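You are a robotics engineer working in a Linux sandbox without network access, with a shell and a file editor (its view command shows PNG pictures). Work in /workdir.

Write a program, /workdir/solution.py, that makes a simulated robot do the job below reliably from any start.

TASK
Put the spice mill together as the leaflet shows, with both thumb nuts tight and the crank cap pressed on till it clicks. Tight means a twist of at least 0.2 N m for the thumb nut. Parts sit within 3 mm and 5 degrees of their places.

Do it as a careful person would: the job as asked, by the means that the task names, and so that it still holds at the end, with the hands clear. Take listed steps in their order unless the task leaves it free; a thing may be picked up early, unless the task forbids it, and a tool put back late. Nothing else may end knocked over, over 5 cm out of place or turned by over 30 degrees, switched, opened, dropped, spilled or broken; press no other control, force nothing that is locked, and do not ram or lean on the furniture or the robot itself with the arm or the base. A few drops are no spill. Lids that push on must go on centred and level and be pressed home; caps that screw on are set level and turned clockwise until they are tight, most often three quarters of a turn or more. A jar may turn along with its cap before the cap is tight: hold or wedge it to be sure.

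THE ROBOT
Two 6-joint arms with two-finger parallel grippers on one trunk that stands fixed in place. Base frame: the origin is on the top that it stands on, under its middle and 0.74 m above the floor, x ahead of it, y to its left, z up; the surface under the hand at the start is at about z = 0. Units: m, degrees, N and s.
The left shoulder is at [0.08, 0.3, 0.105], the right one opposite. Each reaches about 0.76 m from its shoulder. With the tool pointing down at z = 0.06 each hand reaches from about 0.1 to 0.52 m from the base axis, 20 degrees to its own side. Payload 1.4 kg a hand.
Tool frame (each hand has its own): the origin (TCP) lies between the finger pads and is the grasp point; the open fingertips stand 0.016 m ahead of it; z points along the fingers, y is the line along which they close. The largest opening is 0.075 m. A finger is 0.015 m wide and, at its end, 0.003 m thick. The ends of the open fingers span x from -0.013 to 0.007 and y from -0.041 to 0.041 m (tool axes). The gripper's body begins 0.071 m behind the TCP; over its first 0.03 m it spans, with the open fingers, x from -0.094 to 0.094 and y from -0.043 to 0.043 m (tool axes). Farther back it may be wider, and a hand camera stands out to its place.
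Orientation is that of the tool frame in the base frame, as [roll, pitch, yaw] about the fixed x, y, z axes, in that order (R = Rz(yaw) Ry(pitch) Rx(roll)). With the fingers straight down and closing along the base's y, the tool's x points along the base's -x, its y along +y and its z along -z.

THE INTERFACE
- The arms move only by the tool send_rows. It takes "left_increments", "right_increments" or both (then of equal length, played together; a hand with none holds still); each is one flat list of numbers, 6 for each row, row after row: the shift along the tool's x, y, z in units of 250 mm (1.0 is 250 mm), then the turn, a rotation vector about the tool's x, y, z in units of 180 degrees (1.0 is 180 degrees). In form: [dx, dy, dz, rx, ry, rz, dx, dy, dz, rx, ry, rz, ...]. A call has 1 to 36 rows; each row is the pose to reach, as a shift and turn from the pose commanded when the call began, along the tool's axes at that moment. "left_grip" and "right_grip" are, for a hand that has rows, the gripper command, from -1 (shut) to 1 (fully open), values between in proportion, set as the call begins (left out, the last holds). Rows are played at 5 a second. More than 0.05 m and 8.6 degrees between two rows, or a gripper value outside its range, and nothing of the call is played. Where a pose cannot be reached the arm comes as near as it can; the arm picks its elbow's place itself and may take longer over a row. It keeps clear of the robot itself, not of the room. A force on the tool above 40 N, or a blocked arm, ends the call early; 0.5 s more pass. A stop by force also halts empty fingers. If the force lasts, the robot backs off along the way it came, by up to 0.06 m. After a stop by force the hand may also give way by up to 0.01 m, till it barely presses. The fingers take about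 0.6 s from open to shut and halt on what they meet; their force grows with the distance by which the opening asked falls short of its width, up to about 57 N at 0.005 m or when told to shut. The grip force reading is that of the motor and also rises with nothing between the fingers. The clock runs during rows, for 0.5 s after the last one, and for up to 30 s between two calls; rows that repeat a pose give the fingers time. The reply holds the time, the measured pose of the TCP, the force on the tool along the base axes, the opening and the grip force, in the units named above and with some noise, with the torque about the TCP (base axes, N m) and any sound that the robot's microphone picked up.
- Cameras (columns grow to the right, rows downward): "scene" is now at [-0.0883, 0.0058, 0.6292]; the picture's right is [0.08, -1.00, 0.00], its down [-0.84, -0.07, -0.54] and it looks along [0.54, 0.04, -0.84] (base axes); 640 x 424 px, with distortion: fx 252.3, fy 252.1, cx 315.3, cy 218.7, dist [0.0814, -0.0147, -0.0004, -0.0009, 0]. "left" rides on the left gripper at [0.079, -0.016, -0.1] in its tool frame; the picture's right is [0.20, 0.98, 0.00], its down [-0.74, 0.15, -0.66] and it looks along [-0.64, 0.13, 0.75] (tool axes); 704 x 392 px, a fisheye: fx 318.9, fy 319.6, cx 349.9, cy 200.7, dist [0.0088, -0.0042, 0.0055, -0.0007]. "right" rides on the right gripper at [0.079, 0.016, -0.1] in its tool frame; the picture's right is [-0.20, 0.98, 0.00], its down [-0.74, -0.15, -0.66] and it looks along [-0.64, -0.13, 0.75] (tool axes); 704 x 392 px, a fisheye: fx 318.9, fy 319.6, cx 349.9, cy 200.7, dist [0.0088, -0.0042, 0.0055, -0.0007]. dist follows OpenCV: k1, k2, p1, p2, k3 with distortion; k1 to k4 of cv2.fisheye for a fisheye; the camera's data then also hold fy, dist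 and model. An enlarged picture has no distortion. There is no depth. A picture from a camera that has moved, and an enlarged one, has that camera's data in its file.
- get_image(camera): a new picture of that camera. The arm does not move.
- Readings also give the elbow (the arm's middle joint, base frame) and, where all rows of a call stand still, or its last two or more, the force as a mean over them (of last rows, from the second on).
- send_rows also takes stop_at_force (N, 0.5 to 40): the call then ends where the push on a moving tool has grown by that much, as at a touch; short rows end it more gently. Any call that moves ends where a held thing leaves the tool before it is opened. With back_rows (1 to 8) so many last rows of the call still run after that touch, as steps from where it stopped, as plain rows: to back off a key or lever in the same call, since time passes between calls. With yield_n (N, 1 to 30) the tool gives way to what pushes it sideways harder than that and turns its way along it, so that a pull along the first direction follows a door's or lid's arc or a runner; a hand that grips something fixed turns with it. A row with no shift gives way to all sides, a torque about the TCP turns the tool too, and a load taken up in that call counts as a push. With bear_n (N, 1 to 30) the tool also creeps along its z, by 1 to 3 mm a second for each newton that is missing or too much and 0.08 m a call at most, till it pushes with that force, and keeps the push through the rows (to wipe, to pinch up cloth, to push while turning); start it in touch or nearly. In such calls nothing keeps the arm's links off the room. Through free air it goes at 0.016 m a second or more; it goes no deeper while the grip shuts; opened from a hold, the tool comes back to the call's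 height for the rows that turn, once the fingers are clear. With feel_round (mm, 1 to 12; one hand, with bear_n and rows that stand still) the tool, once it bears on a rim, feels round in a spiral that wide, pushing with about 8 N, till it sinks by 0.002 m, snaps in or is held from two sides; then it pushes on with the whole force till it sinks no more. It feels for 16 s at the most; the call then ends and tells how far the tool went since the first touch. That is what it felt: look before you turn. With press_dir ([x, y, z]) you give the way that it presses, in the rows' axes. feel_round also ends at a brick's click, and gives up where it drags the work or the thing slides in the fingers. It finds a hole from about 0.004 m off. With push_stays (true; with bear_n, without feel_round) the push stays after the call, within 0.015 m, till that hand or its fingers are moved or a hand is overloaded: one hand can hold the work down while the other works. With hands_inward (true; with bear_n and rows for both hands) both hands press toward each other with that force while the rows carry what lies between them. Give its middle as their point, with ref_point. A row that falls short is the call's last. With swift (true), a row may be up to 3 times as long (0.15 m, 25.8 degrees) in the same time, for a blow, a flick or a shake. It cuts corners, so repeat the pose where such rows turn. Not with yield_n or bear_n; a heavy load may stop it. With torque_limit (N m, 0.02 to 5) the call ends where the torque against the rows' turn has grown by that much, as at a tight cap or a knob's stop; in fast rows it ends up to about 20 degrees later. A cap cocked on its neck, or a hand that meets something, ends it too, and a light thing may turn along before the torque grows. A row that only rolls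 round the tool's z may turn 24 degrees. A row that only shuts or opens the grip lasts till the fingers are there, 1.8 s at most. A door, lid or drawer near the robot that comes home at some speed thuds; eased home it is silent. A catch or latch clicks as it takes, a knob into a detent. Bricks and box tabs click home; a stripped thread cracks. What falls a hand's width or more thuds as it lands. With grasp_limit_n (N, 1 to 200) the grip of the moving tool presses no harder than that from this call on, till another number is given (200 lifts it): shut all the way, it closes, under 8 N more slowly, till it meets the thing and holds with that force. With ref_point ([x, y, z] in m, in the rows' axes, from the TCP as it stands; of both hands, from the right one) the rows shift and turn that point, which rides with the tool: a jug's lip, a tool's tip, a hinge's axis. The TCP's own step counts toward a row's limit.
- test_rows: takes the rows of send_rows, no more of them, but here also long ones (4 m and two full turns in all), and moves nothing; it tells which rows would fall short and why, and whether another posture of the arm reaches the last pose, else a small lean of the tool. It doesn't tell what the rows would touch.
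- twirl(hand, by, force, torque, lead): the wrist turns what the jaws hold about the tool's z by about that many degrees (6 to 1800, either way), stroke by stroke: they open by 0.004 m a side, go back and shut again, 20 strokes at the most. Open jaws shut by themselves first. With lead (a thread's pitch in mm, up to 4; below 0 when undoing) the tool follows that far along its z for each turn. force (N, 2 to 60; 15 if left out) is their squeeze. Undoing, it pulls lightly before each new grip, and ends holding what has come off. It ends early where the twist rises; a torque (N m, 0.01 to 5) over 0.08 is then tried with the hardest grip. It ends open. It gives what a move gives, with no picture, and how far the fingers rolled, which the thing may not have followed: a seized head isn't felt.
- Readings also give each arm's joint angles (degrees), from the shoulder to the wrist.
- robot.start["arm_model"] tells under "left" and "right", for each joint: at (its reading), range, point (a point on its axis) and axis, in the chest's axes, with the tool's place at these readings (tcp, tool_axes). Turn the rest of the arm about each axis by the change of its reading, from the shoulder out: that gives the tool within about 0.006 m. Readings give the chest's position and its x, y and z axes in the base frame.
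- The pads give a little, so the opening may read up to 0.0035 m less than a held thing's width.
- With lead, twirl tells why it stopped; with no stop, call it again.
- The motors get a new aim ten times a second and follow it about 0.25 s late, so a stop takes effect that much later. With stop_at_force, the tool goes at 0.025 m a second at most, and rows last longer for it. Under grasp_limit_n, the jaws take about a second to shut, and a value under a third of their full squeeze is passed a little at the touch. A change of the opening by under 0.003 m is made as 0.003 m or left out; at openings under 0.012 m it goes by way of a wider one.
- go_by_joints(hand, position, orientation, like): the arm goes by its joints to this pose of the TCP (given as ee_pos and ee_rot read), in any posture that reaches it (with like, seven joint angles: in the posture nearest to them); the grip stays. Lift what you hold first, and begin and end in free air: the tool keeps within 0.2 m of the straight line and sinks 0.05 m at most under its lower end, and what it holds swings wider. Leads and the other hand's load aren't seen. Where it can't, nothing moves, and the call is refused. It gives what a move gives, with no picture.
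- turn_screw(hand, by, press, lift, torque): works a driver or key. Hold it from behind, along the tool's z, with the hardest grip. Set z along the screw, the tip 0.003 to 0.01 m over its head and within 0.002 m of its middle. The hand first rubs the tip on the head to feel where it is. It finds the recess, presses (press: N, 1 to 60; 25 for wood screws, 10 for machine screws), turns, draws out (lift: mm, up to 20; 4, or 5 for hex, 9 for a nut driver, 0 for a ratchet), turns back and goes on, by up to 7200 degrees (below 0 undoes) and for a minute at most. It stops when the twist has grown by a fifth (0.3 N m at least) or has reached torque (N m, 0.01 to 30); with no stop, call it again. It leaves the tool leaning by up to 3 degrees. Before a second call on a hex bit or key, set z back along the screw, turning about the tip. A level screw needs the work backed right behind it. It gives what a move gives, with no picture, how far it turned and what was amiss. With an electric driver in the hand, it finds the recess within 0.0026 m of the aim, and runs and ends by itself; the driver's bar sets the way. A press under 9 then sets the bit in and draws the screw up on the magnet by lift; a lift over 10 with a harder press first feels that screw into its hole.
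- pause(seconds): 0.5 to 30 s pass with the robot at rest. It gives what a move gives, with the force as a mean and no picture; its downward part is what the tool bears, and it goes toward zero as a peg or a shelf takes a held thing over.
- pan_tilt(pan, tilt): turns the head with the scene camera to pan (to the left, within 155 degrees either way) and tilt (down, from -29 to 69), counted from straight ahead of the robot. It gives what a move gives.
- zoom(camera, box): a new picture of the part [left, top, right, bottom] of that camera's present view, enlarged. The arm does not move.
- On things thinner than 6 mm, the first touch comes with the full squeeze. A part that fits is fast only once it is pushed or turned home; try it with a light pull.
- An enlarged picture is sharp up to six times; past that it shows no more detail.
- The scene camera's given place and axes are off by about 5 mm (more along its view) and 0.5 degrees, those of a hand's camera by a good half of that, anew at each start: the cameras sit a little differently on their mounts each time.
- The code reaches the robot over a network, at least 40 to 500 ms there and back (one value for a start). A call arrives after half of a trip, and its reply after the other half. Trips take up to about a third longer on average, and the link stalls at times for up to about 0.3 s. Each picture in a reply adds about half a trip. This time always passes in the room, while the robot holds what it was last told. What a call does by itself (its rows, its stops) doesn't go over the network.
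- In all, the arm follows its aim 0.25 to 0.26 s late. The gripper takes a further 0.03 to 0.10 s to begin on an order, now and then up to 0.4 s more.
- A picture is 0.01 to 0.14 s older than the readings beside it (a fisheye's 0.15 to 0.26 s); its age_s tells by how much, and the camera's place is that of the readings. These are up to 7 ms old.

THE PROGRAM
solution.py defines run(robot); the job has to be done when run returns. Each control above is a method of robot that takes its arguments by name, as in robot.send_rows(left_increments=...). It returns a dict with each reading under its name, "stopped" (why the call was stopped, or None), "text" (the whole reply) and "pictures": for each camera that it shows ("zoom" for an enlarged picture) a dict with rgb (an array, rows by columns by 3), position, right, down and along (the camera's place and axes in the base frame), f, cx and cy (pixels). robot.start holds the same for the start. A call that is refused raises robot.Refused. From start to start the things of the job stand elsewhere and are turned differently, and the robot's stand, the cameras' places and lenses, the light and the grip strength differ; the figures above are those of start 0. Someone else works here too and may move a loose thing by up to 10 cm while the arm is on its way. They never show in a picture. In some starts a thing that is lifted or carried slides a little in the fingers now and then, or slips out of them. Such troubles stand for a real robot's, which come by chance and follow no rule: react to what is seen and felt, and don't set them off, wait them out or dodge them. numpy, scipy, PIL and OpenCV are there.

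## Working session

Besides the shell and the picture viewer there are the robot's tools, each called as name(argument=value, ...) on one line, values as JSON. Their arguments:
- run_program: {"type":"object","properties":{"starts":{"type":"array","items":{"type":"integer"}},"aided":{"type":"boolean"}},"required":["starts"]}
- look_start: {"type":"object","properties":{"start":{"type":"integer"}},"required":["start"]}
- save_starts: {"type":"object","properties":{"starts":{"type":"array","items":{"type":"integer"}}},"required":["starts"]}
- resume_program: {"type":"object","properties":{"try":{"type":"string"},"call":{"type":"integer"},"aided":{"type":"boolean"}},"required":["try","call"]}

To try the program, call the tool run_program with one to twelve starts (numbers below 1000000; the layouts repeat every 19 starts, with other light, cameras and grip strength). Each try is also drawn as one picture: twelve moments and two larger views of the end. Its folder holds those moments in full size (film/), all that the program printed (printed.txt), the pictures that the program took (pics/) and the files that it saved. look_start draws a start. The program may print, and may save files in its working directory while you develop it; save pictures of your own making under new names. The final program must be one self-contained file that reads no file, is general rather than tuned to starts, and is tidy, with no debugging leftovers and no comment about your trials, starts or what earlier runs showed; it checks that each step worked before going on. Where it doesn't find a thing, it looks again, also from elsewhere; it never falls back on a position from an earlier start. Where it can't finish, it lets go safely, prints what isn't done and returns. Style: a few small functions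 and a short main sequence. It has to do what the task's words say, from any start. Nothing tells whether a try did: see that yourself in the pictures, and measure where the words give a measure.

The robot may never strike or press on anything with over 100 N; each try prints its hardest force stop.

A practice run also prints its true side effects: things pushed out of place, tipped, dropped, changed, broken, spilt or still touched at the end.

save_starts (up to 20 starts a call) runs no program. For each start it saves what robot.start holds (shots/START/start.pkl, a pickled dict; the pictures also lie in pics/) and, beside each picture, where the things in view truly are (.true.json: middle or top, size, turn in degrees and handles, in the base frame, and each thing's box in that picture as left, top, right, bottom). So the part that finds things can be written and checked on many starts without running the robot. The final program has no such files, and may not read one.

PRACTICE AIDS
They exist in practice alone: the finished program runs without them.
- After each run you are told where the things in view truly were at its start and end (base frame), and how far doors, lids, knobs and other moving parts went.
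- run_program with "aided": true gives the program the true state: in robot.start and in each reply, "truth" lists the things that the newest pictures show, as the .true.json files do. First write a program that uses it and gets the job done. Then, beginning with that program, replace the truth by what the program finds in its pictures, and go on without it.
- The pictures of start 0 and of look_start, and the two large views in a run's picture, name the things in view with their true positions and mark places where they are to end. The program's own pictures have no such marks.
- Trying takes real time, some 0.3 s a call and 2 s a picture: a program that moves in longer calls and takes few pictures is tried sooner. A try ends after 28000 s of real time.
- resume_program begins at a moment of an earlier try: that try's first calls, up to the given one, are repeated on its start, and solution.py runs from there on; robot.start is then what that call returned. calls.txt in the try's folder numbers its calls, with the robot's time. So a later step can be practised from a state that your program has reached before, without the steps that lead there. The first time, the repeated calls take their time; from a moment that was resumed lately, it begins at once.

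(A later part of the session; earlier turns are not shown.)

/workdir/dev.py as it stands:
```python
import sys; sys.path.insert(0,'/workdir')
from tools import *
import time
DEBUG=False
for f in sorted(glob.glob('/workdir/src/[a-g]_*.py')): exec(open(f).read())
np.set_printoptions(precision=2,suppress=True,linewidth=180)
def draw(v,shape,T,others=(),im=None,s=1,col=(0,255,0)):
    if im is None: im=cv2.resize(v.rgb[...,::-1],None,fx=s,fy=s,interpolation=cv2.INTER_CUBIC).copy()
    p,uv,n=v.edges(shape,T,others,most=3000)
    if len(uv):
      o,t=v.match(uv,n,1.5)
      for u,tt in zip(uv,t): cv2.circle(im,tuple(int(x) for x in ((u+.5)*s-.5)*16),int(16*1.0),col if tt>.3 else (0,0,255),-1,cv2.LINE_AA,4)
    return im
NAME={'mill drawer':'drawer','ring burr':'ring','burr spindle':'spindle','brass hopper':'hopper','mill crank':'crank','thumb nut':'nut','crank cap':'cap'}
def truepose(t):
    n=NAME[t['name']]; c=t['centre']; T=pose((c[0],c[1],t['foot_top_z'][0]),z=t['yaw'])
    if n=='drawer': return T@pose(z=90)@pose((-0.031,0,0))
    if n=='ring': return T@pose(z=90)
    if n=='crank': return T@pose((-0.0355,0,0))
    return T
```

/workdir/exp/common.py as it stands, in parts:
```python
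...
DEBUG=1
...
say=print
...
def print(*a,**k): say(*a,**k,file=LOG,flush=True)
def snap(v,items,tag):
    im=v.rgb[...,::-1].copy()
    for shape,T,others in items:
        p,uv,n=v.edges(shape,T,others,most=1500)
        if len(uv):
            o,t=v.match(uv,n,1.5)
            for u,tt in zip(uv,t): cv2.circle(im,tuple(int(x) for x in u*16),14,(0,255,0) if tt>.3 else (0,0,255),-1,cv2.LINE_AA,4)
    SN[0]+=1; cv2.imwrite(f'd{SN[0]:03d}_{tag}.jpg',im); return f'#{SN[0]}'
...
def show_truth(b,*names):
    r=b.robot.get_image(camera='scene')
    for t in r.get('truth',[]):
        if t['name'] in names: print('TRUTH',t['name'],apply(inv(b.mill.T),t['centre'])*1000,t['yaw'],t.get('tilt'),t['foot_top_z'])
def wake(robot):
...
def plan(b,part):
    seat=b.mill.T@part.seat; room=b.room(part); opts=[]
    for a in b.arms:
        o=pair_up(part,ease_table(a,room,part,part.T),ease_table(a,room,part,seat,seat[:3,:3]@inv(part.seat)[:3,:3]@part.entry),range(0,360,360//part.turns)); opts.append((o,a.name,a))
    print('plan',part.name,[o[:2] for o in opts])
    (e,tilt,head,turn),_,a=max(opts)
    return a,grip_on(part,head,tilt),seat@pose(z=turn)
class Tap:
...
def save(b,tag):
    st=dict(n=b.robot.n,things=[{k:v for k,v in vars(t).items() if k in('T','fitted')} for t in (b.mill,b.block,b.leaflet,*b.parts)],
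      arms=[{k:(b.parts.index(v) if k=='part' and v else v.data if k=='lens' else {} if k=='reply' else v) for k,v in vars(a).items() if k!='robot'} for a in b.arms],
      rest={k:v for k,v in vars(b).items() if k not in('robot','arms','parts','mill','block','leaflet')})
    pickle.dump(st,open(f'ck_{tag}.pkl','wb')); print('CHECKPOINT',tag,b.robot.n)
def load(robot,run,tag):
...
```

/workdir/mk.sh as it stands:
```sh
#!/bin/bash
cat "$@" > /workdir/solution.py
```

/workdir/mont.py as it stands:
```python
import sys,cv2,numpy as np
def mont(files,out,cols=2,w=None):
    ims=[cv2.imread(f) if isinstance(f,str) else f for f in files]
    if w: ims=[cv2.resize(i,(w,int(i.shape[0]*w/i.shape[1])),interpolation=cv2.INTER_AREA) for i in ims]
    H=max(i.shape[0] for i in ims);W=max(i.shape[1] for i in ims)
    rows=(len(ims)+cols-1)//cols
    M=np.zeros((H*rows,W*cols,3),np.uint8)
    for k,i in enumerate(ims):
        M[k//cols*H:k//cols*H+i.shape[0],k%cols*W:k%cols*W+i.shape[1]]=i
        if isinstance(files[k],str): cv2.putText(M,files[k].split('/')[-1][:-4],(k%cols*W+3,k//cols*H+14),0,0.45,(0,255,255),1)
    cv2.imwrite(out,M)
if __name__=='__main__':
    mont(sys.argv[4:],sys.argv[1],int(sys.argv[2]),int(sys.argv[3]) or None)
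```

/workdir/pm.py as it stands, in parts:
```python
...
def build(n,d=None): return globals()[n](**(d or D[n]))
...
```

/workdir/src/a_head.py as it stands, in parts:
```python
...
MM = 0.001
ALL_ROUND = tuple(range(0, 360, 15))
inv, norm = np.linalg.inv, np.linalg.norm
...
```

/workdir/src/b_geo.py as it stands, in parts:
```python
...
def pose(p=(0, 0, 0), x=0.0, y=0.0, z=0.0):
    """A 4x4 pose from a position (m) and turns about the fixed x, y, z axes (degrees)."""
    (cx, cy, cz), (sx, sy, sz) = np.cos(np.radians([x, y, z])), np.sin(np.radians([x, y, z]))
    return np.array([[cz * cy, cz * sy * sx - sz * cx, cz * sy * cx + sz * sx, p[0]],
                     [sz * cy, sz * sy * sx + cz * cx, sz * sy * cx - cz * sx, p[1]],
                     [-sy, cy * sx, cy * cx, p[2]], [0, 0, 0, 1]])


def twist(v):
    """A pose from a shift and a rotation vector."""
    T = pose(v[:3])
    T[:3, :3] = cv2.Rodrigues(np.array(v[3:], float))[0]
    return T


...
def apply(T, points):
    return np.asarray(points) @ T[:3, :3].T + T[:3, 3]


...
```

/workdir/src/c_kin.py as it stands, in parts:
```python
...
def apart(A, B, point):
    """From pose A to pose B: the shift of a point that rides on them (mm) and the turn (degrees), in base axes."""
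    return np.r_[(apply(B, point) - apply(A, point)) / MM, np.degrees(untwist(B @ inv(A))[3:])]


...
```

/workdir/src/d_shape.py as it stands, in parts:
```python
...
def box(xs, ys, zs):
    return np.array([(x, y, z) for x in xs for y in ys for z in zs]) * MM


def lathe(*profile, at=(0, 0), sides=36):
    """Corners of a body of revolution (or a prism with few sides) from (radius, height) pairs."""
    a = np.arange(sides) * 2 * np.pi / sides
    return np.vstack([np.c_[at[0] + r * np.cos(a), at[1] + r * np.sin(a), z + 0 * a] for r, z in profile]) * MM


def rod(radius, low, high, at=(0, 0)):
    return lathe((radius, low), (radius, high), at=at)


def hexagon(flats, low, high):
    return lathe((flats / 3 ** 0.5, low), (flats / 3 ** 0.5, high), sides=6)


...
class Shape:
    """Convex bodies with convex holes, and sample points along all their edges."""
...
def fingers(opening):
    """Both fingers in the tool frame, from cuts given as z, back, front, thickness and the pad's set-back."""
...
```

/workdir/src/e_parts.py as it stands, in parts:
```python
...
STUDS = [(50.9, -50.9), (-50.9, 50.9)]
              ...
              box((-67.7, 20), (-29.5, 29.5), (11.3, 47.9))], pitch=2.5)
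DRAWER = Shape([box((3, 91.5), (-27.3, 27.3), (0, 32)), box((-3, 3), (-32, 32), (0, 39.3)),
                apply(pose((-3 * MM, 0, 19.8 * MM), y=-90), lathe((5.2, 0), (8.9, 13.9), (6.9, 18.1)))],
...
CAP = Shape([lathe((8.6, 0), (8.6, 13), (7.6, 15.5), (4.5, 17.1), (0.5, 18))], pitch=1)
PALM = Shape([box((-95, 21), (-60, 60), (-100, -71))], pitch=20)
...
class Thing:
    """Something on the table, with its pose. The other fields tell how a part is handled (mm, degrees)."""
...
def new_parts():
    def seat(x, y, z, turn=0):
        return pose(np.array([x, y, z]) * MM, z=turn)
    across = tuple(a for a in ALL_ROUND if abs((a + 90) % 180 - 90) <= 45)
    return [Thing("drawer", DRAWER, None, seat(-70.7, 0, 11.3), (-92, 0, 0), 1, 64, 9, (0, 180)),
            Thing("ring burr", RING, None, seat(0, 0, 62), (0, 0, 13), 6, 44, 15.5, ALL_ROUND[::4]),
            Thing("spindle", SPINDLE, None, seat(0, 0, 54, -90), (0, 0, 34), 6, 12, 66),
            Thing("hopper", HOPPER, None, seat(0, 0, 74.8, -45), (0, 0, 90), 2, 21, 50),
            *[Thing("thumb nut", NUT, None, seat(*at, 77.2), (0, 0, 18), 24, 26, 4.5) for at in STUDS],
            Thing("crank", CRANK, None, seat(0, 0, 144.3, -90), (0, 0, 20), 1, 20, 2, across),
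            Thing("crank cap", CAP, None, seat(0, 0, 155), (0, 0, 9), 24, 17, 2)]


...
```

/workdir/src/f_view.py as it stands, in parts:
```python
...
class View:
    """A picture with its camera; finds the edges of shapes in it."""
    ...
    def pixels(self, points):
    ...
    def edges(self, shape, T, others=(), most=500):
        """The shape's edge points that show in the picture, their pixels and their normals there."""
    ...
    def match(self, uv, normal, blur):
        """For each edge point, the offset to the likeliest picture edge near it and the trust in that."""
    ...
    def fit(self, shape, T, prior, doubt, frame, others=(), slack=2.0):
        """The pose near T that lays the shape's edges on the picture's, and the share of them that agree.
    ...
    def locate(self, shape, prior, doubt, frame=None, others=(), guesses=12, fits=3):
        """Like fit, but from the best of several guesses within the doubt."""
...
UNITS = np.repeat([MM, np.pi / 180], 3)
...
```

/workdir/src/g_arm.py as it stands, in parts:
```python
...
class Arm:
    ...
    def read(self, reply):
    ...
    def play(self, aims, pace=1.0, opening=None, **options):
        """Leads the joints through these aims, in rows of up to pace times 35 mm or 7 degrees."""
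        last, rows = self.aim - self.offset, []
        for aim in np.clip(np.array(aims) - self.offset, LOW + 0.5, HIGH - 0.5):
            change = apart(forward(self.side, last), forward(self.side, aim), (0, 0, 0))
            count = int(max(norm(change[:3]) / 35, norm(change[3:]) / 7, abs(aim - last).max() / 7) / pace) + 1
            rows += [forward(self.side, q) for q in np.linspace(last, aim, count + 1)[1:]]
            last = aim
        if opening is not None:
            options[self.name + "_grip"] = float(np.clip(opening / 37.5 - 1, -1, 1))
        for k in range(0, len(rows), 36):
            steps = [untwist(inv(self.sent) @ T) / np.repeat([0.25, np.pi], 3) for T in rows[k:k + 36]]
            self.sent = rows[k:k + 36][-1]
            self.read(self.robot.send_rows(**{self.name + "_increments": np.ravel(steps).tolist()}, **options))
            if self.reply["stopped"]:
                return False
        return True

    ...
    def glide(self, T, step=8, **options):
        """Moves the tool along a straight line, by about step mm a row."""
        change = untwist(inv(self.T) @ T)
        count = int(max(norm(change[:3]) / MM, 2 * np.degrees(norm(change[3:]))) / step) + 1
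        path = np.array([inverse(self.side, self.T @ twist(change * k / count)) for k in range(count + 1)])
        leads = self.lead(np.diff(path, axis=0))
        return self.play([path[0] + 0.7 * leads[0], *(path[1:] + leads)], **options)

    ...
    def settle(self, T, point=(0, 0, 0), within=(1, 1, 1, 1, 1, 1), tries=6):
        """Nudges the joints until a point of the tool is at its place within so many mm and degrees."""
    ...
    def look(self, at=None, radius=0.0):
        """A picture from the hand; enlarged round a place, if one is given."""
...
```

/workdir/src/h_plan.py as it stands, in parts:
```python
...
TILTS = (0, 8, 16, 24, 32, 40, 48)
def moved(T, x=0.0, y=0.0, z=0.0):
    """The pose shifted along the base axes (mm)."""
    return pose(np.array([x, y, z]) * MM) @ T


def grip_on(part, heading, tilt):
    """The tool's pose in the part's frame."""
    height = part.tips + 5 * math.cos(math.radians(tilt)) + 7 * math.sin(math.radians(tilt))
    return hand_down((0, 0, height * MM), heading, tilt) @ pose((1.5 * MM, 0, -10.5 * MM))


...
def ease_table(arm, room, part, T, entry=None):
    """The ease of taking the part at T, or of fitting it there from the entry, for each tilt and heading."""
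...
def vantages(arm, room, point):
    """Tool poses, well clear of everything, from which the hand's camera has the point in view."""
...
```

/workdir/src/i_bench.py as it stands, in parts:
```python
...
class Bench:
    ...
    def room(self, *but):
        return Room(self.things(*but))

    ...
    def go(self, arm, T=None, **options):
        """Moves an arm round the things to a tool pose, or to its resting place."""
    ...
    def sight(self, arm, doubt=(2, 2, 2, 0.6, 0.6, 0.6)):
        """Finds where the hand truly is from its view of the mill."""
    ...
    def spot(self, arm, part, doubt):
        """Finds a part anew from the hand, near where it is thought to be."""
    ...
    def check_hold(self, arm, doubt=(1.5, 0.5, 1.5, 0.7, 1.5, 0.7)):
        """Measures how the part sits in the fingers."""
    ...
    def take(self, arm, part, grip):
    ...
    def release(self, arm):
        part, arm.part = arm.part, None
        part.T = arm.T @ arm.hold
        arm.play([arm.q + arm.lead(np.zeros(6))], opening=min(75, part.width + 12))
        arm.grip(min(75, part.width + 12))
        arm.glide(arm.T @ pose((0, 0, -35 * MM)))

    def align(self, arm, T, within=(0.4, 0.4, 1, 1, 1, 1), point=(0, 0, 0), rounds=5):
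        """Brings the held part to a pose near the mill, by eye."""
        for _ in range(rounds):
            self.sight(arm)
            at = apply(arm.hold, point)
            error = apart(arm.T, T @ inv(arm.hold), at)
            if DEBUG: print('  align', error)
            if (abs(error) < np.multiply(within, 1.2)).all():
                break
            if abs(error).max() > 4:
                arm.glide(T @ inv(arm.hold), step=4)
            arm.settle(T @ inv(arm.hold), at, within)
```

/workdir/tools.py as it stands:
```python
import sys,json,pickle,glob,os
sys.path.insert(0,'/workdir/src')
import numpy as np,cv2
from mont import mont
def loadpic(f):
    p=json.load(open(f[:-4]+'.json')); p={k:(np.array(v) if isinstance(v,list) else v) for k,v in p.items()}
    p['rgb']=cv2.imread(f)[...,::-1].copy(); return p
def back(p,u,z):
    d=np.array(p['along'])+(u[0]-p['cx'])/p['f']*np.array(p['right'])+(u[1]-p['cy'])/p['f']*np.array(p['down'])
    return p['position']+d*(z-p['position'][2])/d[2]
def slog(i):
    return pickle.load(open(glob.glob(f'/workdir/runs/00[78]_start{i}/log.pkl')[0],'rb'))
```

View /workdir/tmp/a.png

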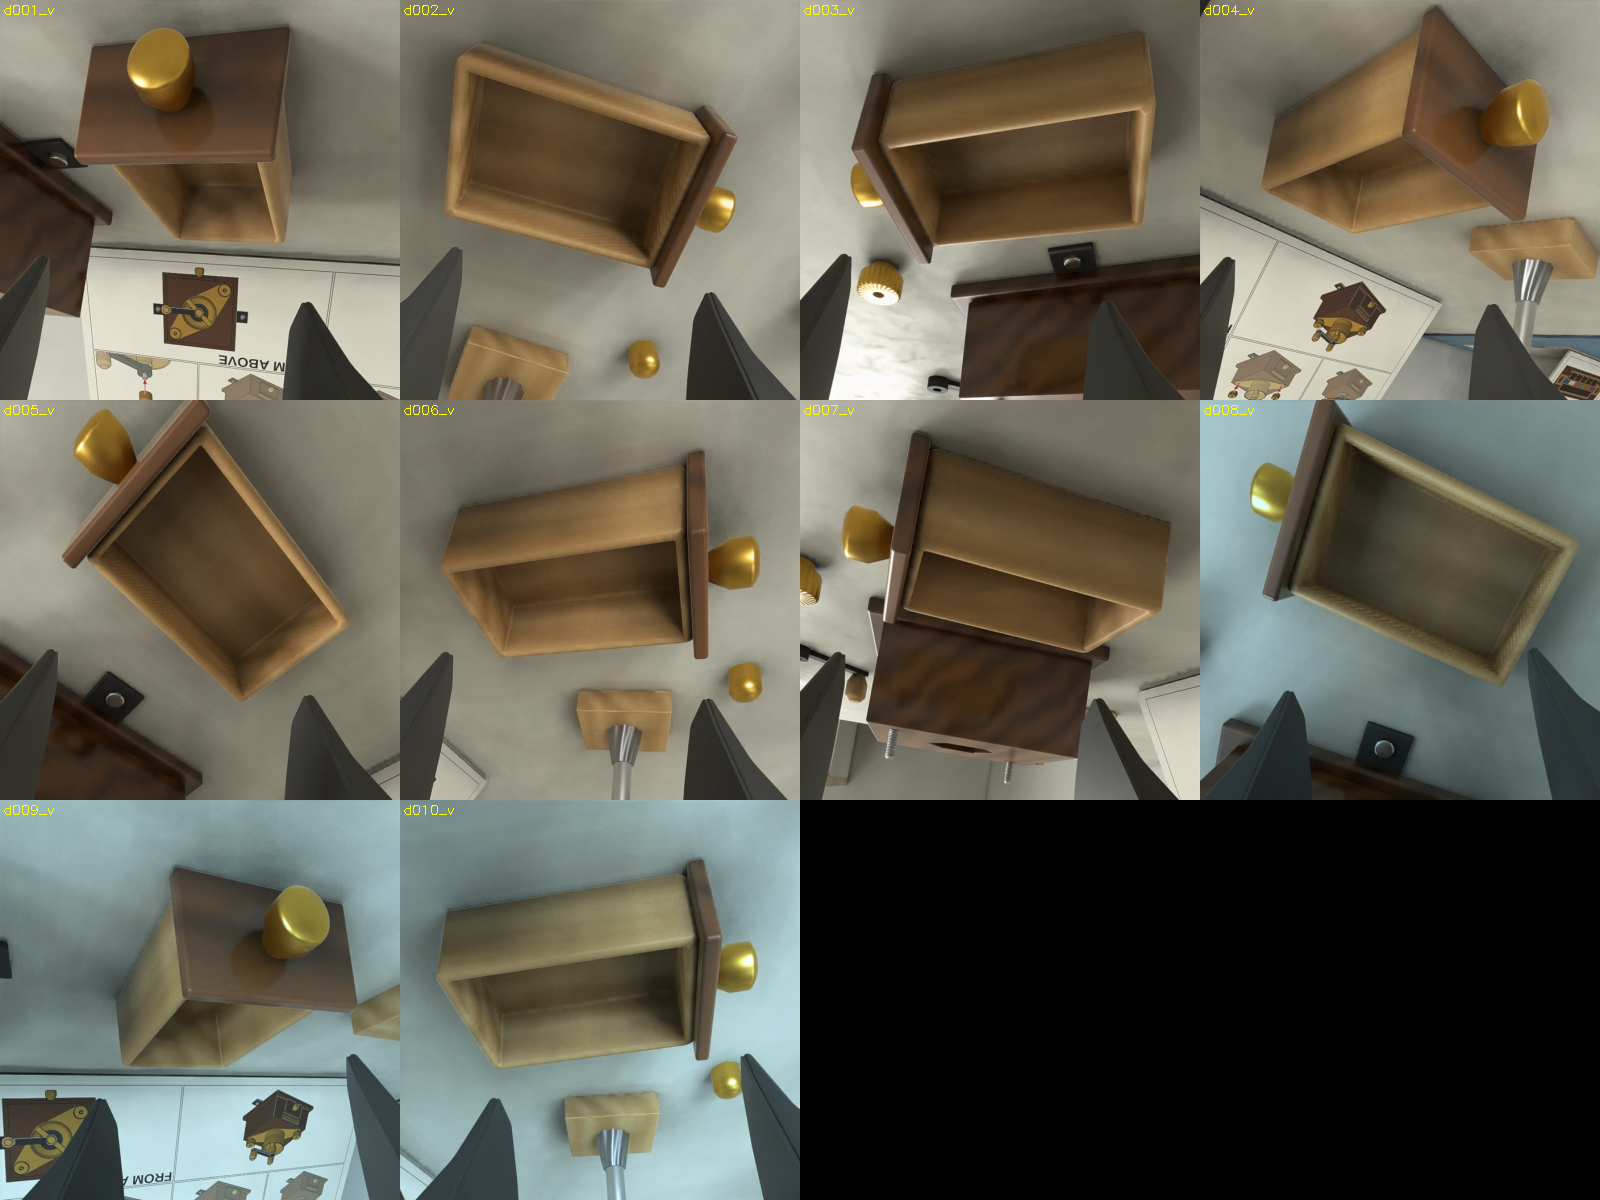

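```bash
cd /workdir && cat > bund.py <<'E'
from dev import *
from scipy.spatial import cKDTree
import pickle
def bundle(build,D,inst,iters=6,fixed=(),blurs=(5,4,3,2,1.5,1.5),sd=1.5):
    """inst: dict(v,T,prior,doubt,others)"""
    keys=[k for k in D if k not in fixed]
    for it in range(iters):
        sh=build(**D); alt=[build(**{**D,k:D[k]+0.02}) for k in keys]
        trees=[cKDTree(np.c_[s.edges[:,:3],0.003*abs(s.edges[:,3:6])]) for s in alt]
        H=np.eye(len(keys))/sd**2; g=np.zeros(len(keys)); Q=[]
        for I in inst:
            v=I['v']; I['T'],q=v.fit(sh,I['T'],I['prior'],I['doubt'],I['prior'],I.get('others',()),slack=.7 if it else 1.5); T=I['T']; Q.append(q); I['q']=q
            p,uv,nr=v.edges(sh,T,I.get('others',()),most=5000)
            if len(p)<20 or q<0.25: continue
            al=sh.edges[cKDTree(sh.edges[:,:3]).query(p)[1],3:6]
            b=blurs[min(it,len(blurs)-1)]; o,t=v.match(uv,nr,b)
            Jp=np.array([((v.pixels(apply(T@twist(d*1e-5),p))-uv)*nr).sum(1) for d in np.eye(6)]).T/1e-5
            Jd=[]
            for a,tr in zip(alt,trees):
                d,i=tr.query(np.c_[p,0.003*abs(al)]); dp=a.edges[i,:3]-p; dp-=al*(dp*al).sum(1,keepdims=True); dp[norm(dp,axis=1)>6e-5]=0
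                Jd.append(((v.pixels(apply(T,p+dp))-uv)*nr).sum(1)/0.02)
            Jd=np.array(Jd).T; w=t/(1+(o/b)**2)*min(1,100/len(p))
            A=Jp.T@(Jp*w[:,None])+np.diag(1/(np.array(I['doubt'])*UNITS+1e-7)**2); Bm=Jp.T@(Jd*w[:,None])
            H+=Jd.T@(Jd*w[:,None])-Bm.T@np.linalg.solve(A,Bm); g+=Jd.T@(w*o)-Bm.T@np.linalg.solve(A,Jp.T@(w*o))
        st=np.clip(np.linalg.solve(H,g)*1.3,-1.5,1.5)
        for k,s in zip(keys,st): D[k]=round(float(D[k]+s),3)
        print('q',np.round(np.mean(Q),3),{k:round(x,2) for k,x in D.items()},'last',abs(st).max().round(2))
    return build(**D)
def views(run):
    log,T=pickle.load(open(glob.glob(f'/workdir/runs/{run}*/views.pkl')[0],'rb'))
    return [View(d,C,[(fingers(75),H),(PALM,H)]) for d,C,H in log],T
def sheet(sh,inst,cols=3,w=520):
    fs=[]
    for k,I in enumerate(inst):
        f=f'/workdir/tmp/s{k}.png'; cv2.imwrite(f,draw(I['v'],sh,I['T'],I.get('others',()))); fs.append(f)
    os.system(f'rm -f /workdir/tmp/a.png; python3 /workdir/mont.py /workdir/tmp/a.png {cols} {w} '+' '.join(fs))
E
cat > tmp/bd.py <<'E'
import sys; sys.path.insert(0,'/workdir')
from bund import *
V,T=views('022')
def drawer(l,w,h,t,f,pt,pw,ph,kz,k0,k1,k2,k3,kl,k4):
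    return Shape([box((pt,l),(-w,w),(0,h)),box((-pt,pt),(-pw,pw),(0,ph)),apply(pose((-pt*MM,0,kz*MM),y=-90),lathe((k0,0),(k1,k2),(k1,k3),(k4,kl)))],[box((pt+t,l-t),(t-w,w-t),(f,h))],pitch=2)
D=dict(l=92,w=28,h=33,t=2.8,f=2.8,pt=2.8,pw=32,ph=39,kz=19.8,k0=5.2,k1=8.8,k2=9,k3=16.5,kl=18.2,k4=7.5)
inst=[]
for v in V:
    T1,q=v.locate(drawer(**D),T,(4,4,2,.5,.5,1)); inst.append(dict(v=v,T=T1,prior=T,doubt=(3,3,1.5,.5,.5,1))); print(q,apart(T,T1,(0,0,0)))
sh=bundle(drawer,D,inst,8)
for I in inst: print(I['q'],apart(T,I['T'],(0,0,0)))
sheet(sh,[inst[k] for k in (0,1,2,4,5,6)])
E
python3 tmp/bd.py
```

```text
0.640511842910488 [ 0.86  2.9  -1.1   0.33 -0.51  1.04]
0.6260880433377874 [-1.87  3.45  0.36  0.33 -0.09 -0.08]
0.5692326797572431 [-0.74  5.09  0.18 -1.01  0.    1.09]
0.5958188915603575 [ 0.47  4.92 -1.25  0.24 -0.02 -0.33]
0.6715784630739153 [-3.26  5.39  0.94  1.61 -0.03  0.78]
0.6136685485516339 [-2.61  6.65 -0.68  0.25  0.08 -0.28]
0.7324295213074565 [-1.97  3.21 -0.55  0.38  0.4   0.14]
0.5099766979875158 [-4.04  4.04  0.99 -0.22 -0.58  0.77]
0.5598356921590076 [ 0.88  6.42  5.93  0.52 -0.07 -0.09]
0.5926112076846553 [-0.27  6.18  5.57  0.06 -0.22  0.33]
q 0.615 {'l': 92.4, 'w': 28.06, 'h': 32.71, 't': 2.75, 'f': 2.44, 'pt': 2.9, 'pw': 32.36, 'ph': 38.87, 'kz': 19.8, 'k0': 4.84, 'k1': 8.88, 'k2': 8.27, 'k3': 16.34, 'kl': 17.87, 'k4': 7.35} last 0.73
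q 0.645 {'l': 92.52, 'w': 28.07, 'h': 32.66, 't': 2.77, 'f': 2.46, 'pt': 2.95, 'pw': 32.37, 'ph': 38.77, 'kz': 19.9, 'k0': 4.83, 'k1': 8.93, 'k2': 8.19, 'k3': 16.35, 'kl': 17.95, 'k4': 7.05} last 0.3
q 0.652 {'l': 92.61, 'w': 28.07, 'h': 32.59, 't': 2.83, 'f': 2.58, 'pt': 2.98, 'pw': 32.33, 'ph': 38.69, 'kz': 19.88, 'k0': 4.81, 'k1': 8.94, 'k2': 8.23, 'k3': 16.3, 'kl': 18.02, 'k4': 6.84} last 0.21
q 0.656 {'l': 92.67, 'w': 28.07, 'h': 32.56, 't': 2.87, 'f': 2.63, 'pt': 2.98, 'pw': 32.3, 'ph': 38.67, 'kz': 19.87, 'k0': 4.79, 'k1': 8.93, 'k2': 8.24, 'k3': 16.29, 'kl': 18.06, 'k4': 6.7} last 0.14
q 0.659 {'l': 92.74, 'w': 28.08, 'h': 32.54, 't': 2.89, 'f': 2.6, 'pt': 2.98, 'pw': 32.27, 'ph': 38.68, 'kz': 19.85, 'k0': 4.79, 'k1': 8.91, 'k2': 8.23, 'k3': 16.29, 'kl': 18.07, 'k4': 6.58} last 0.11
q 0.66 {'l': 92.81, 'w': 28.1, 'h': 32.51, 't': 2.92, 'f': 2.55, 'pt': 2.98, 'pw': 32.25, 'ph': 38.67, 'kz': 19.83, 'k0': 4.8, 'k1': 8.9, 'k2': 8.21, 'k3': 16.27, 'kl': 18.08, 'k4': 6.52} last 0.07
q 0.66 {'l': 92.88, 'w': 28.12, 'h': 32.48, 't': 2.94, 'f': 2.51, 'pt': 2.98, 'pw': 32.23, 'ph': 38.66, 'kz': 19.8, 'k0': 4.8, 'k1': 8.88, 'k2': 8.19, 'k3': 16.26, 'kl': 18.08, 'k4': 6.49} last 0.07
q 0.661 {'l': 92.92, 'w': 28.14, 'h': 32.45, 't': 2.97, 'f': 2.47, 'pt': 2.98, 'pw': 32.21, 'ph': 38.64, 'kz': 19.79, 'k0': 4.8, 'k1': 8.87, 'k2': 8.17, 'k3': 16.27, 'kl': 18.09, 'k4': 6.46} last 0.05
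0.6896152482741159 [ 0.39  2.73 -0.62  0.22  0.1   0.94]
0.6231742345862884 [-2.39  3.95 -0.4   0.34 -0.02 -0.19]
0.6105900344749495 [-1.86  4.67 -0.86 -0.15  0.53  0.74]
0.6686940845227025 [-0.44  4.61 -0.58  0.17  0.15 -0.01]
0.7273212739774355 [-3.06  4.79  0.11  0.88  0.04  0.69]
0.7129879411990063 [-3.11  6.64 -0.18  0.2   0.4   0.01]
0.7303331937837187 [-2.09  2.68 -0.54 -0.31  0.38  0.22]
0.5209262571771608 [-4.46  3.97  0.63 -0.07 -0.1   1.05]
0.6009558528683496 [1.15 6.78 5.83 0.69 0.36 0.04]
0.725549883997376 [-0.61  6.83  5.33  1.01 -0.13  0.44]
```

View /workdir/tmp/a.png

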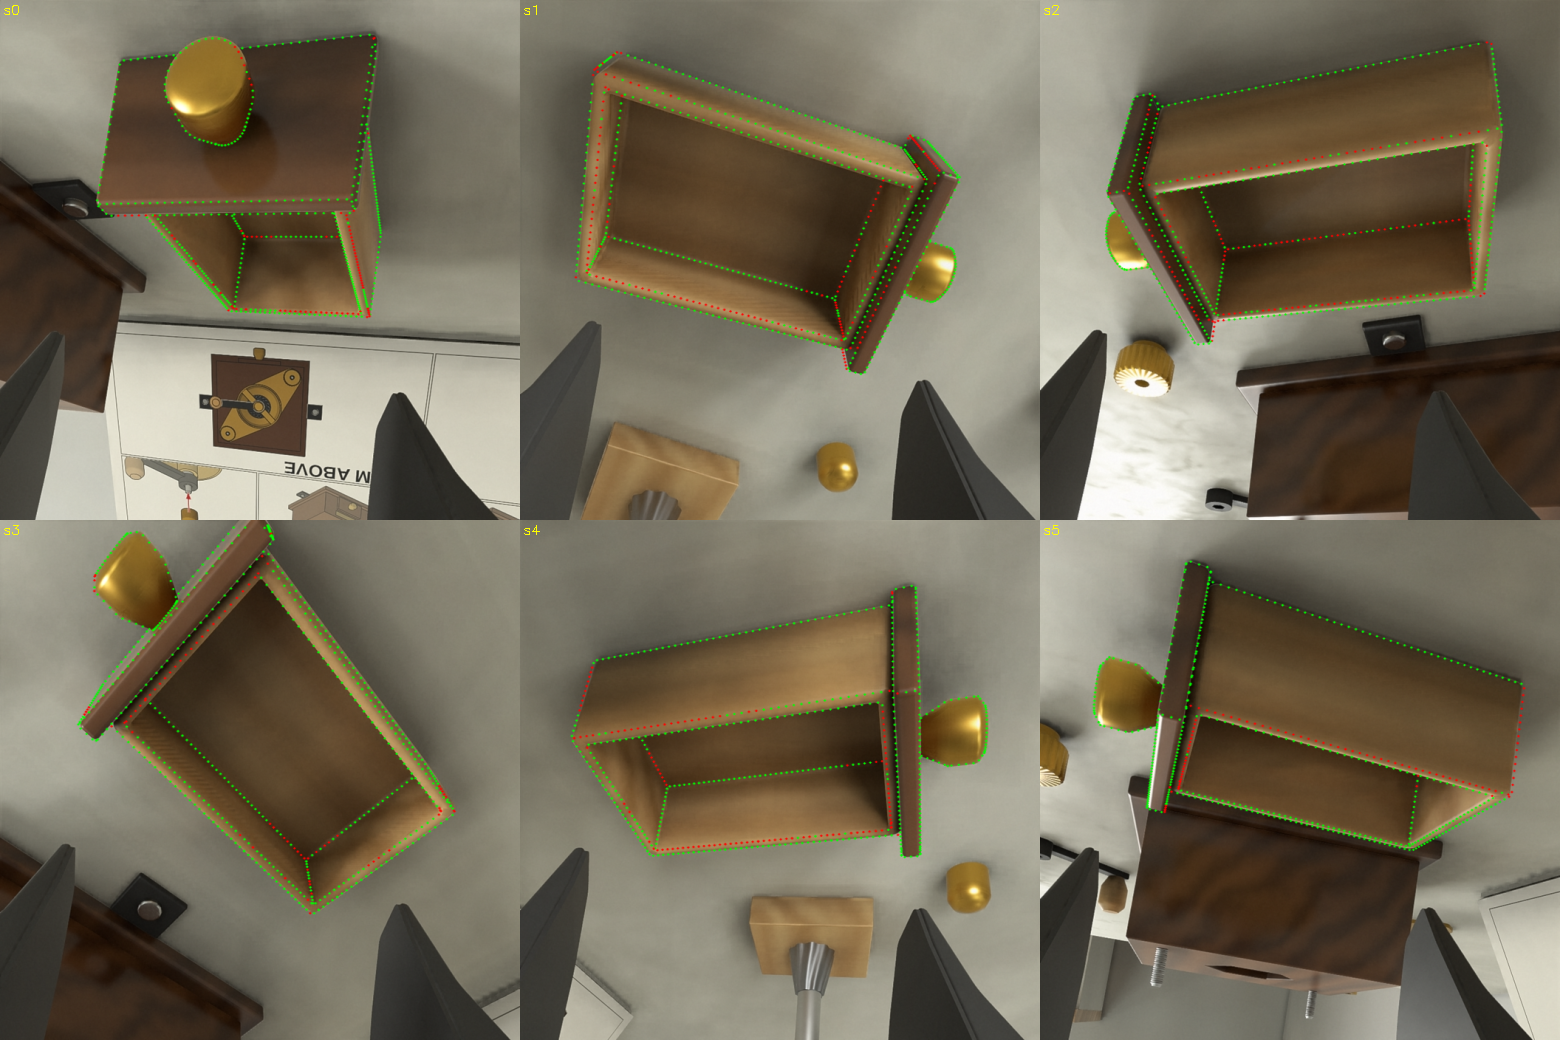

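```bash
cd /workdir && cat > tmp/bd2.py <<'E'
import sys; sys.path.insert(0,'/workdir')
from bund import *
V,T=views('022')
def bevelled(xs,ys,zs,b):
    lims=np.array([xs,ys,zs],float)
    return np.vstack([box(*(lims+np.outer(1-k,(b,-b)))) for k in np.eye(3)])
def drawer(l,w,h,t,f,pt,pw,ph,kz,k0,k1,k2,k3,kl,k4,b,b2):
    return Shape([bevelled((pt,l),(-w,w),(0,h),b),bevelled((-pt,pt),(-pw,pw),(0,ph),b2),apply(pose((-pt*MM,0,kz*MM),y=-90),lathe((k0,0),(k1,k2),(k1,k3),(k4,kl)))],[box((pt+t,l-t),(t-w,w-t),(f,h))],pitch=2)
D=dict(l=93,w=28.5,h=33,t=3,f=2.8,pt=3,pw=32.5,ph=39,kz=19.8,k0=4.8,k1=8.9,k2=8.2,k3=16.3,kl=18.1,k4=6.5,b=.8,b2=.8)
inst=[]
for v in V:
    T1,q=v.locate(drawer(**D),T,(4,4,2,.5,.5,1)); inst.append(dict(v=v,T=T1,prior=T,doubt=(3,3,3,1.5,1.5,1.5)))
sh=bundle(drawer,D,inst,6,blurs=(3,2,1.5))
for I in inst: print(I['q'],apart(T,I['T'],(0,0,0)))
sheet(sh,[inst[k] for k in (0,1,2,4,5,6)])
E
python3 tmp/bd2.py
```

```text
q 0.711 {'l': 93.06, 'w': 28.55, 'h': 33.3, 't': 3.15, 'f': 2.89, 'pt': 3.02, 'pw': 32.52, 'ph': 39.32, 'kz': 20.23, 'k0': 4.94, 'k1': 8.88, 'k2': 7.99, 'k3': 15.98, 'kl': 18.06, 'k4': 6.05, 'b': 1.25, 'b2': 1.08} last 0.46
q 0.715 {'l': 93.14, 'w': 28.56, 'h': 33.31, 't': 3.21, 'f': 2.83, 'pt': 3.02, 'pw': 32.51, 'ph': 39.31, 'kz': 20.25, 'k0': 4.91, 'k1': 8.87, 'k2': 8.06, 'k3': 16.07, 'kl': 18.09, 'k4': 5.9, 'b': 1.32, 'b2': 1.14} last 0.16
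q 0.719 {'l': 93.24, 'w': 28.57, 'h': 33.29, 't': 3.26, 'f': 2.79, 'pt': 3.01, 'pw': 32.5, 'ph': 39.29, 'kz': 20.25, 'k0': 4.9, 'k1': 8.84, 'k2': 8.07, 'k3': 16.13, 'kl': 18.09, 'k4': 5.8, 'b': 1.33, 'b2': 1.16} last 0.1
q 0.722 {'l': 93.3, 'w': 28.57, 'h': 33.28, 't': 3.3, 'f': 2.78, 'pt': 3.02, 'pw': 32.54, 'ph': 39.27, 'kz': 20.25, 'k0': 4.9, 'k1': 8.84, 'k2': 8.03, 'k3': 16.15, 'kl': 18.09, 'k4': 5.72, 'b': 1.33, 'b2': 1.21} last 0.08
q 0.725 {'l': 93.33, 'w': 28.57, 'h': 33.3, 't': 3.35, 'f': 2.79, 'pt': 3.02, 'pw': 32.61, 'ph': 39.31, 'kz': 20.27, 'k0': 4.89, 'k1': 8.84, 'k2': 7.98, 'k3': 16.15, 'kl': 18.09, 'k4': 5.61, 'b': 1.36, 'b2': 1.29} last 0.11
q 0.73 {'l': 93.39, 'w': 28.59, 'h': 33.28, 't': 3.4, 'f': 2.78, 'pt': 3.02, 'pw': 32.62, 'ph': 39.31, 'kz': 20.27, 'k0': 4.89, 'k1': 8.85, 'k2': 7.98, 'k3': 16.14, 'kl': 18.1, 'k4': 5.48, 'b': 1.39, 'b2': 1.29} last 0.13
0.7240460549241698 [-1.21  3.53 -0.18  0.21  0.38  0.41]
0.7280031672442606 [-2.94  3.94 -0.76 -0.36  0.37  0.13]
0.7116624022494734 [-2.02  4.83 -0.67 -0.75  0.41  0.93]
0.7454945972718661 [-1.38  3.74 -0.29  0.45  0.46  0.47]
0.759389881137248 [-3.09  5.1   0.02  1.48  0.19  0.74]
0.7229618952245481 [-3.28  6.17  0.09  0.66  0.52  0.15]
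0.8402683215941987 [-2.2   2.77 -1.07 -0.51  0.51  0.14]
0.5839594875780298 [-4.54  4.94  2.08  1.14  0.31  1.06]
0.7630379821548922 [-1.78  5.95  7.11  1.44  0.97  0.57]
0.7249657125133385 [-0.78  6.53  5.48  1.6   0.02  0.53]
```

```bash
cd /workdir && python3 - <<'E'
s=open('src/d_shape.py').read()
s=s.replace('''def lathe(''','''def bevelled(xs, ys, zs, bevel):
    return np.vstack([box(*(np.array([xs, ys, zs]) + np.outer(1 - axis, (bevel, -bevel)))) for axis in np.eye(3)])


def lathe(''',1)
open('src/d_shape.py','w').write(s)
s=open('src/e_parts.py').read()
a=s.index("DRAWER = "); b=s.index("RING = ")
s=s[:a]+'''DRAWER = Shape([bevelled((3, 93.3), (-28.6, 28.6), (0, 33.3), 1.4), bevelled((-3, 3), (-32.6, 32.6), (0, 39.3), 1.3),
                apply(pose((-3 * MM, 0, 20.3 * MM), y=-90), lathe((4.9, 0), (8.85, 8), (8.85, 16.1), (5.6, 18.1)))],
               [box((6.4, 89.9), (-25.2, 25.2), (2.8, 33.3))], pitch=2)
'''+s[b:]
s=s.replace('seat(-70.7, 0, 11.3), (-92, 0, 0), 1, 64, 9','seat(-105.7, 0, 11.3), (-65, 0, 0), 1, 65, 9')
open('src/e_parts.py','w').write(s)
s=open('src/i_bench.py').read()
a=s.index("    def align(")
s=s[:a]+'''    def align(self, arm, T, within=(0.4, 0.4, 1, 1, 1, 1), point=(0, 0, 0), rounds=5):
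        """Brings a point of the held part to its place in a pose near the mill, by eye."""
        for _ in range(rounds):
            self.check_hold(arm)
            self.sight(arm)
            at = apply(arm.hold, point)
            error = apart(arm.T, T @ inv(arm.hold), at)
            if DEBUG: print('  align', error)
            if (abs(error) < np.multiply(within, 1.3)).all():
                break
            if abs(error).max() > 4:
                arm.glide(T @ inv(arm.hold), step=4)
            arm.settle(T @ inv(arm.hold), at, within)

    def advance(self, arm, T, way, stride=6):
        """Moves the held part along a way to a pose, in short strides; tells how far (mm) from there it is held up."""
        def left():
            return (T - arm.T @ arm.hold)[:3, 3] @ way / MM
        while left() > 1:
            before, step = left(), min(left(), stride)
            arm.glide(moved(T, *(np.multiply(way, step - before))) @ inv(arm.hold), step=3)
            if DEBUG: print('   advance', round(before - step, 1), apart(T, arm.T @ arm.hold, (0, 0, 0)), arm.force)
            if before - left() < 0.4 * step:
                break
        return left()
'''
open('src/i_bench.py','w').write(s)
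E
cat > exp/e4.py <<'E'
def run(robot):
    b=load(robot,'021','wake')
    part=b.parts[0]
    a,grip,seat=plan(b,part)
    b.take(a,part,grip)
    b.go(a,seat@pose((-0.075,0,0.010))@inv(a.hold))
    b.align(a,seat@pose((-0.0595,0,0.008),y=1.5),(1.5,.5,1.5,1,1,1),(0.093,0,0))
    save(b,'entry')
    b.align(a,seat@pose((-0.0595,0,0.002),y=1.5),(1.5,.5,2,1,1,1),(0.093,0,0),rounds=2)
    print(b.advance(a,seat@pose((-0.04,0,0.002),y=1.5),seat[:3,0],7))
    print(b.advance(a,seat@pose((0,0,0.001)),seat[:3,0],14))
    b.sight(a); b.check_hold(a); print(apart(seat,a.T@a.hold,(0,0,0)))
    b.release(a); b.go(a); save(b,'released'); show_truth(b,'mill drawer')
    tip=Thing('tip',CAP,tips=13); T=seat@pose((0.006,0,0)); room=b.room(part)
    best=[]
    for a in b.arms:
        t=ease_table(a,room,tip,T,-T[:3,0]*50); i,j=np.unravel_index(t.argmax(),t.shape); best.append((t.max(),a.name,a,TILTS[i],ALL_ROUND[j]))
    print(best); _,_,a,tilt,head=max(best); g=grip_on(tip,head,tilt)
    b.go(a,T@pose((-0.05,0,0))@g,opening=0); b.sight(a)
    for x in (-40,-30,-20,-10,0,4,8,12):
        a.glide(T@pose((x*MM,0,0))@g,step=4); print(x,apart(T@g,a.T,(0,0,0)),a.force)
    a.glide(T@pose((-0.03,0,0))@g); part.T=seat@pose((.035,0,0)); b.spot(a,part,(4,1,1,1,1,1)); b.go(a); show_truth(b,'mill drawer'); save(b,'drawer')
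E
./mk.sh src/[a-i]_*.py exp/common.py exp/e4.py
```

```text
(no output)
```

resume_program(try="021_start3", call=36, aided=true)

```text
start 3: the program ran to its end; ended at 190 s after 61 calls; force stops 0; side effects: none; picture: runs/023_start3/film.png
truly, at the start (base frame, m): mill drawer middle [0.306, 0.155, 0.02], turned -95.0 degrees; ring burr middle [0.147, 0.193, 0.013], turned -107.0 degrees; burr spindle middle [0.334, 0.295, 0.063], turned -103.0 degrees; brass hopper middle [0.427, -0.169, 0.032], turned 39.0 degrees; mill crank middle [0.198, -0.121, 0.016], turned -44.0 degrees; thumb nut middle [0.211, 0.078, 0.009], turned 63.0 degrees; thumb nut middle [0.42, -0.364, 0.009], turned -179.0 degrees; crank cap middle [0.255, 0.261, 0.009], turned 131.0 degrees; spindle block middle [0.334, 0.295, 0.008], turned -103.0 degrees; leaflet middle [0.578, 0.182, 0.133], turned -97.0 degrees
truly, at the end (base frame, m): mill drawer middle [0.29, -0.019, 0.029], turned -90.0 degrees; ring burr middle [0.147, 0.193, 0.013], turned -107.0 degrees; burr spindle middle [0.334, 0.295, 0.063], turned -103.0 degrees; brass hopper middle [0.427, -0.169, 0.032], turned 39.0 degrees; mill crank middle [0.198, -0.121, 0.016], turned -44.0 degrees; thumb nut middle [0.211, 0.078, 0.009], turned 63.0 degrees; thumb nut middle [0.42, -0.364, 0.009], turned -179.0 degrees; crank cap middle [0.255, 0.261, 0.009], turned 131.0 degrees; spindle block middle [0.334, 0.295, 0.008], turned -103.0 degrees; leaflet middle [0.578, 0.182, 0.133], turned -97.0 degrees
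```

```bash
cd /workdir && R=$(ls -d runs/* | tail -1); echo $R; cat $R/log.txt; head -3 $R/calls.txt; tail -2 $R/calls.txt
```

```text
runs/023_start3
plan drawer [((np.float64(9.119131606902581), 24, 0, 0), 'left'), ((np.float64(8.990792351852049), 24, 0, 0), 'right')]
  spot drawer 0.66 [-0.99  2.98 -1.01 -0.05  0.22  0.5 ] #1
  spot drawer 0.66 [-1.02  0.61  0.34  0.17  0.26  0.3 ] #2
  hold drawer 64.1 0.69 [-1.22  0.14 -0.51  0.39 -0.35 -0.36] #3
route margin -6.935746967792511
  hold drawer 64.1 0.78 [ 0.33 -0.09 -0.48 -0.08 -0.19  0.09] #4
  sight 0.79 [-1.55  0.22 -2.55  0.48 -0.42 -0.  ] #5
  align [18.08 -0.76  0.06 -0.62  1.55  0.58]
  hold drawer 64.1 0.77 [ 0.03  0.01 -0.01  0.05 -0.02 -0.02] #6
  sight 0.82 [-0.58  0.79 -3.1   0.57 -0.1   0.09] #7
  align [ 0.09 -0.76  0.68 -0.05 -0.21  0.48]
  hold drawer 64.1 0.76 [ 0.    0.   -0.   -0.01 -0.   -0.01] #8
  sight 0.83 [-0.16  0.9  -2.83  0.52 -0.56  0.39] #9
  align [ 0.87 -0.28 -0.82  0.15  0.45  0.05]
CHECKPOINT entry 60
  hold drawer 64.1 0.76 [-0.01  0.    0.02  0.01  0.    0.01] #10
  sight 0.83 [-0.23  0.91 -2.85  0.53 -0.57  0.38] #11
  align [ 0.91 -0.25 -6.79  0.16  0.46  0.07]
  hold drawer 64.1 0.76 [-0.01  0.    0.01 -0.02  0.06 -0.  ] #12
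  sight 0.72 [-0.54  0.98 -2.75  0.49 -0.08  0.04] #13
  align [ 1.61  0.83 -0.12  0.1  -0.58  0.87]
   advance 12.5 [-14.91   0.41  -0.45   0.09   0.17  -0.07] [-2.6  5.  -1.1]
   advance 7.9 [-8.95  0.35  0.13  0.02  0.05 -0.21] [-1.8  1.8 -1.2]
   advance 1.9 [-3.98  0.94 -0.14  0.02 -0.08 -0.41] [-1.5  3.9 -1.5]
   advance 0.0 [-0.59  0.06  1.43 -0.23 -0.18 -0.01] [-2.2  3.9 -1.3]
0.5932177099441518
   advance 26.6 [-29.5   -0.07   1.14  -0.21   0.48   0.01] [-1.3  2.7  0.5]
   advance 15.5 [-16.82   0.19   0.67  -0.28   0.12  -0.42] [-2.5  3.2 -2. ]
   advance 2.8 [-6.52  0.74  0.57 -0.12 -0.   -0.35] [-3.3  3.6 -1.5]
   advance 0.0 [-1.42  0.73  0.76 -0.02 -0.02 -0.12] [-1.3  4.8 -1.4]
   advance 0.0 [-1.21  0.49  0.77 -0.12 -0.02 -0.06] [-1.6  3.2 -0.3]
1.2113647716124838
  sight 0.72 [-0.81  1.05 -2.14  0.34 -0.    0.2 ] #14
  hold drawer 64.1 0.53 [ 0.13 -0.08 -0.07  0.09  0.88  0.05] #15
[-1.8   0.51  2.46 -0.33  0.85  0.01]
CHECKPOINT released 82
TRUTH mill drawer [-79.79   1.92  29.  ] -91.0 0 [0.01, 0.049]
[(np.float64(9.753092265819536), 'left', <<run_path>.Arm object at 0x7fc16e3b8590>, 0, 285), (np.float64(9.150281429327366), 'right', <<run_path>.Arm object at 0x7fc16e3c8e10>, 0, 150)]
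route margin -5.714285714285721
  sight 0.87 [-1.22 -1.31 -2.07  0.45 -0.1  -0.08] #16
-40 [-40.2    1.32   0.43   0.07  -0.08  -0.02] [-2.2  3.7 -0.5]
-30 [-29.9    0.14   3.08  -0.47  -0.37  -0.12] [-3.3  5.1 -0.7]
-20 [-20.42  -0.     3.52  -0.4   -0.28  -0.12] [-2.8  5.  -1.5]
-10 [-9.92  0.06  5.68 -0.4  -0.32 -0.02] [-3.   5.2 -0.9]
0 [-0.55 -1.9   5.72 -1.12 -0.35 -0.12] [-3.9  3.3  0.5]
4 [ 2.18 -1.63  5.2  -0.7  -0.15 -0.22] [-4.4  4.7 -1. ]
8 [ 4.51 -2.74  5.39 -0.56 -0.11 -0.32] [-5.7  5.  -0.3]
12 [ 4.96 -2.83  5.21 -0.94  0.5  -0.22] [-5.2  4.4  0.4]
  spot drawer 0.87 [-2.1  -0.97  0.1  -0.21  0.73 -0.94] #17
TRUTH mill drawer [-43.79   1.67  29.  ] -90.0 0 [0.01, 0.049]
CHECKPOINT drawer 97
1 1.5 s send_rows
2 2.7 s go_by_joints
3 5.4 s send_rows
96 189.1 s send_rows
97 189.4 s get_image
```

```bash
cd /workdir && python3 - <<'E'
s=open('src/e_parts.py').read()
a=s.index("MILL = "); b=s.index("DRAWER = ")
s=s[:a]+'''MILL = Shape([box((-67.7, 67.7), (-67.7, 67.7), (9.7, 73.2)), box((-75.6, 75.6), (-75.6, 75.6), (0, 9.7)),
              box((-12.2, 12.2), (-97.5, 97.5), (0, 2)),
              *[lathe((2.9, 73.2), (2.9, 91.4), (2.1, 93), at=at, sides=16) for at in STUDS]],
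             [hexagon(45.1, 60.4, 73.2), rod(5.3, 60.39, 60.4), box((-67.7, -67.69), (-35.2, 35.2), (52.9, 67.8)),
              box((-67.7, 20), (-29.5, 29.5), (9.7, 46.3))], pitch=2.5)
'''+s[b:]
for x,y in (('0, 11.3), (-65','0, 9.7), (-65'),('seat(0, 0, 62)','seat(0, 0, 60.2)'),('0, 54, -90','0, 52.2, -90'),('0, 74.8, -45','0, 73.2, -45'),('77.2','75.6'),('144.3','142.7'),('0, 155)','0, 153.4)')):
    assert x in s,x; s=s.replace(x,y)
open('src/e_parts.py','w').write(s)
s=open('src/g_arm.py').read()
s=s.replace('''            self.read(self.robot.send_rows(**{self.name + "_increments": np.ravel(steps).tolist()}, **options))
''','''            if DEBUG: before = self.motors
            self.read(self.robot.send_rows(**{self.name + "_increments": np.ravel(steps).tolist()}, **options))
            if DEBUG: laglog(self, before, aims)
''')
open('src/g_arm.py','w').write(s)
s=open('exp/common.py').read()
s+='''
LAG=open('lag.txt','w')
def laglog(a,before,aims):
    import sys
    say(sys._getframe(2).f_code.co_name,a.side,a.part.name.replace(' ','_') if a.part else '-',*np.r_[before,a.motors,a.aim-a.offset,a.force].round(2),file=LAG,flush=True)
'''
open('exp/common.py','w').write(s)
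E
cat > exp/e7.py <<'E'
DOWN=np.array([0,0,-1.])
def run(robot):
    b=wake(Tap(robot)); save(b,'wake')
    part=b.parts[0]
    a,grip,seat=plan(b,part)
    b.take(a,part,grip)
    b.go(a,seat@pose((-0.075,0,0.010))@inv(a.hold))
    b.align(a,seat@pose((-0.0595,0,0.008),y=1.5),(1.5,.5,1.5,1,1,1),(0.093,0,0))
    b.align(a,seat@pose((-0.0595,0,0.002),y=1.5),(1.5,.5,2,1,1,1),(0.093,0,0),rounds=1)
    print(b.advance(a,seat@pose((-0.04,0,0.002),y=1.5),seat[:3,0],7))
    print(b.advance(a,seat@pose((0,0,0.001)),seat[:3,0],14))
    b.release(a)
    tip=Thing('tip',CAP,tips=13); T=seat@pose((0.006,0,0)); room=b.room(part)
    t=ease_table(a,room,tip,T,-T[:3,0]*50); i,j=np.unravel_index(t.argmax(),t.shape); g=grip_on(tip,ALL_ROUND[j],TILTS[i])
    b.go(a,T@pose((-0.05,0,0))@g,opening=0); b.sight(a)
    for x in (-40,-20,0,6,12):
        a.glide(T@pose((x*MM,0,0))@g,step=4); print(x,apart(T@g,a.T,(0,0,0)),a.force)
    a.glide(T@pose((-0.03,0,0))@g); part.T=seat@pose((.035,0,0)); b.go(a); save(b,'drawer')
    part=b.parts[1]; a,grip,seat=plan(b,part); b.take(a,part,grip)
    b.go(a,moved(seat,z=25)@inv(a.hold)); b.align(a,moved(seat,z=16)); print(b.advance(a,moved(seat,z=-2),DOWN)); b.release(a); b.go(a); save(b,'ring')
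    part=b.parts[2]; a,grip,seat=plan(b,part); b.take(a,part,grip); save(b,'spindle_up')
    b.go(a,moved(seat,z=45)@inv(a.hold)); b.align(a,moved(seat,z=37)); save(b,'spindle_over')
    o=b.arms[a is b.arms[0]]; pt=apply(a.T@a.hold,(0,0,0.04)); P=vantages(o,b.room(),pt); T=max(P,key=lambda T:-abs(T[1,3]-o.side*.2)-T[2,3]); b.go(o,T); snap(o.look(pt,.07),[],'side'); b.go(o)
    show_truth(b,'ring burr','burr spindle','mill drawer')
E
./mk.sh src/[a-i]_*.py exp/common.py exp/e7.py
```

```text
(no output)
```

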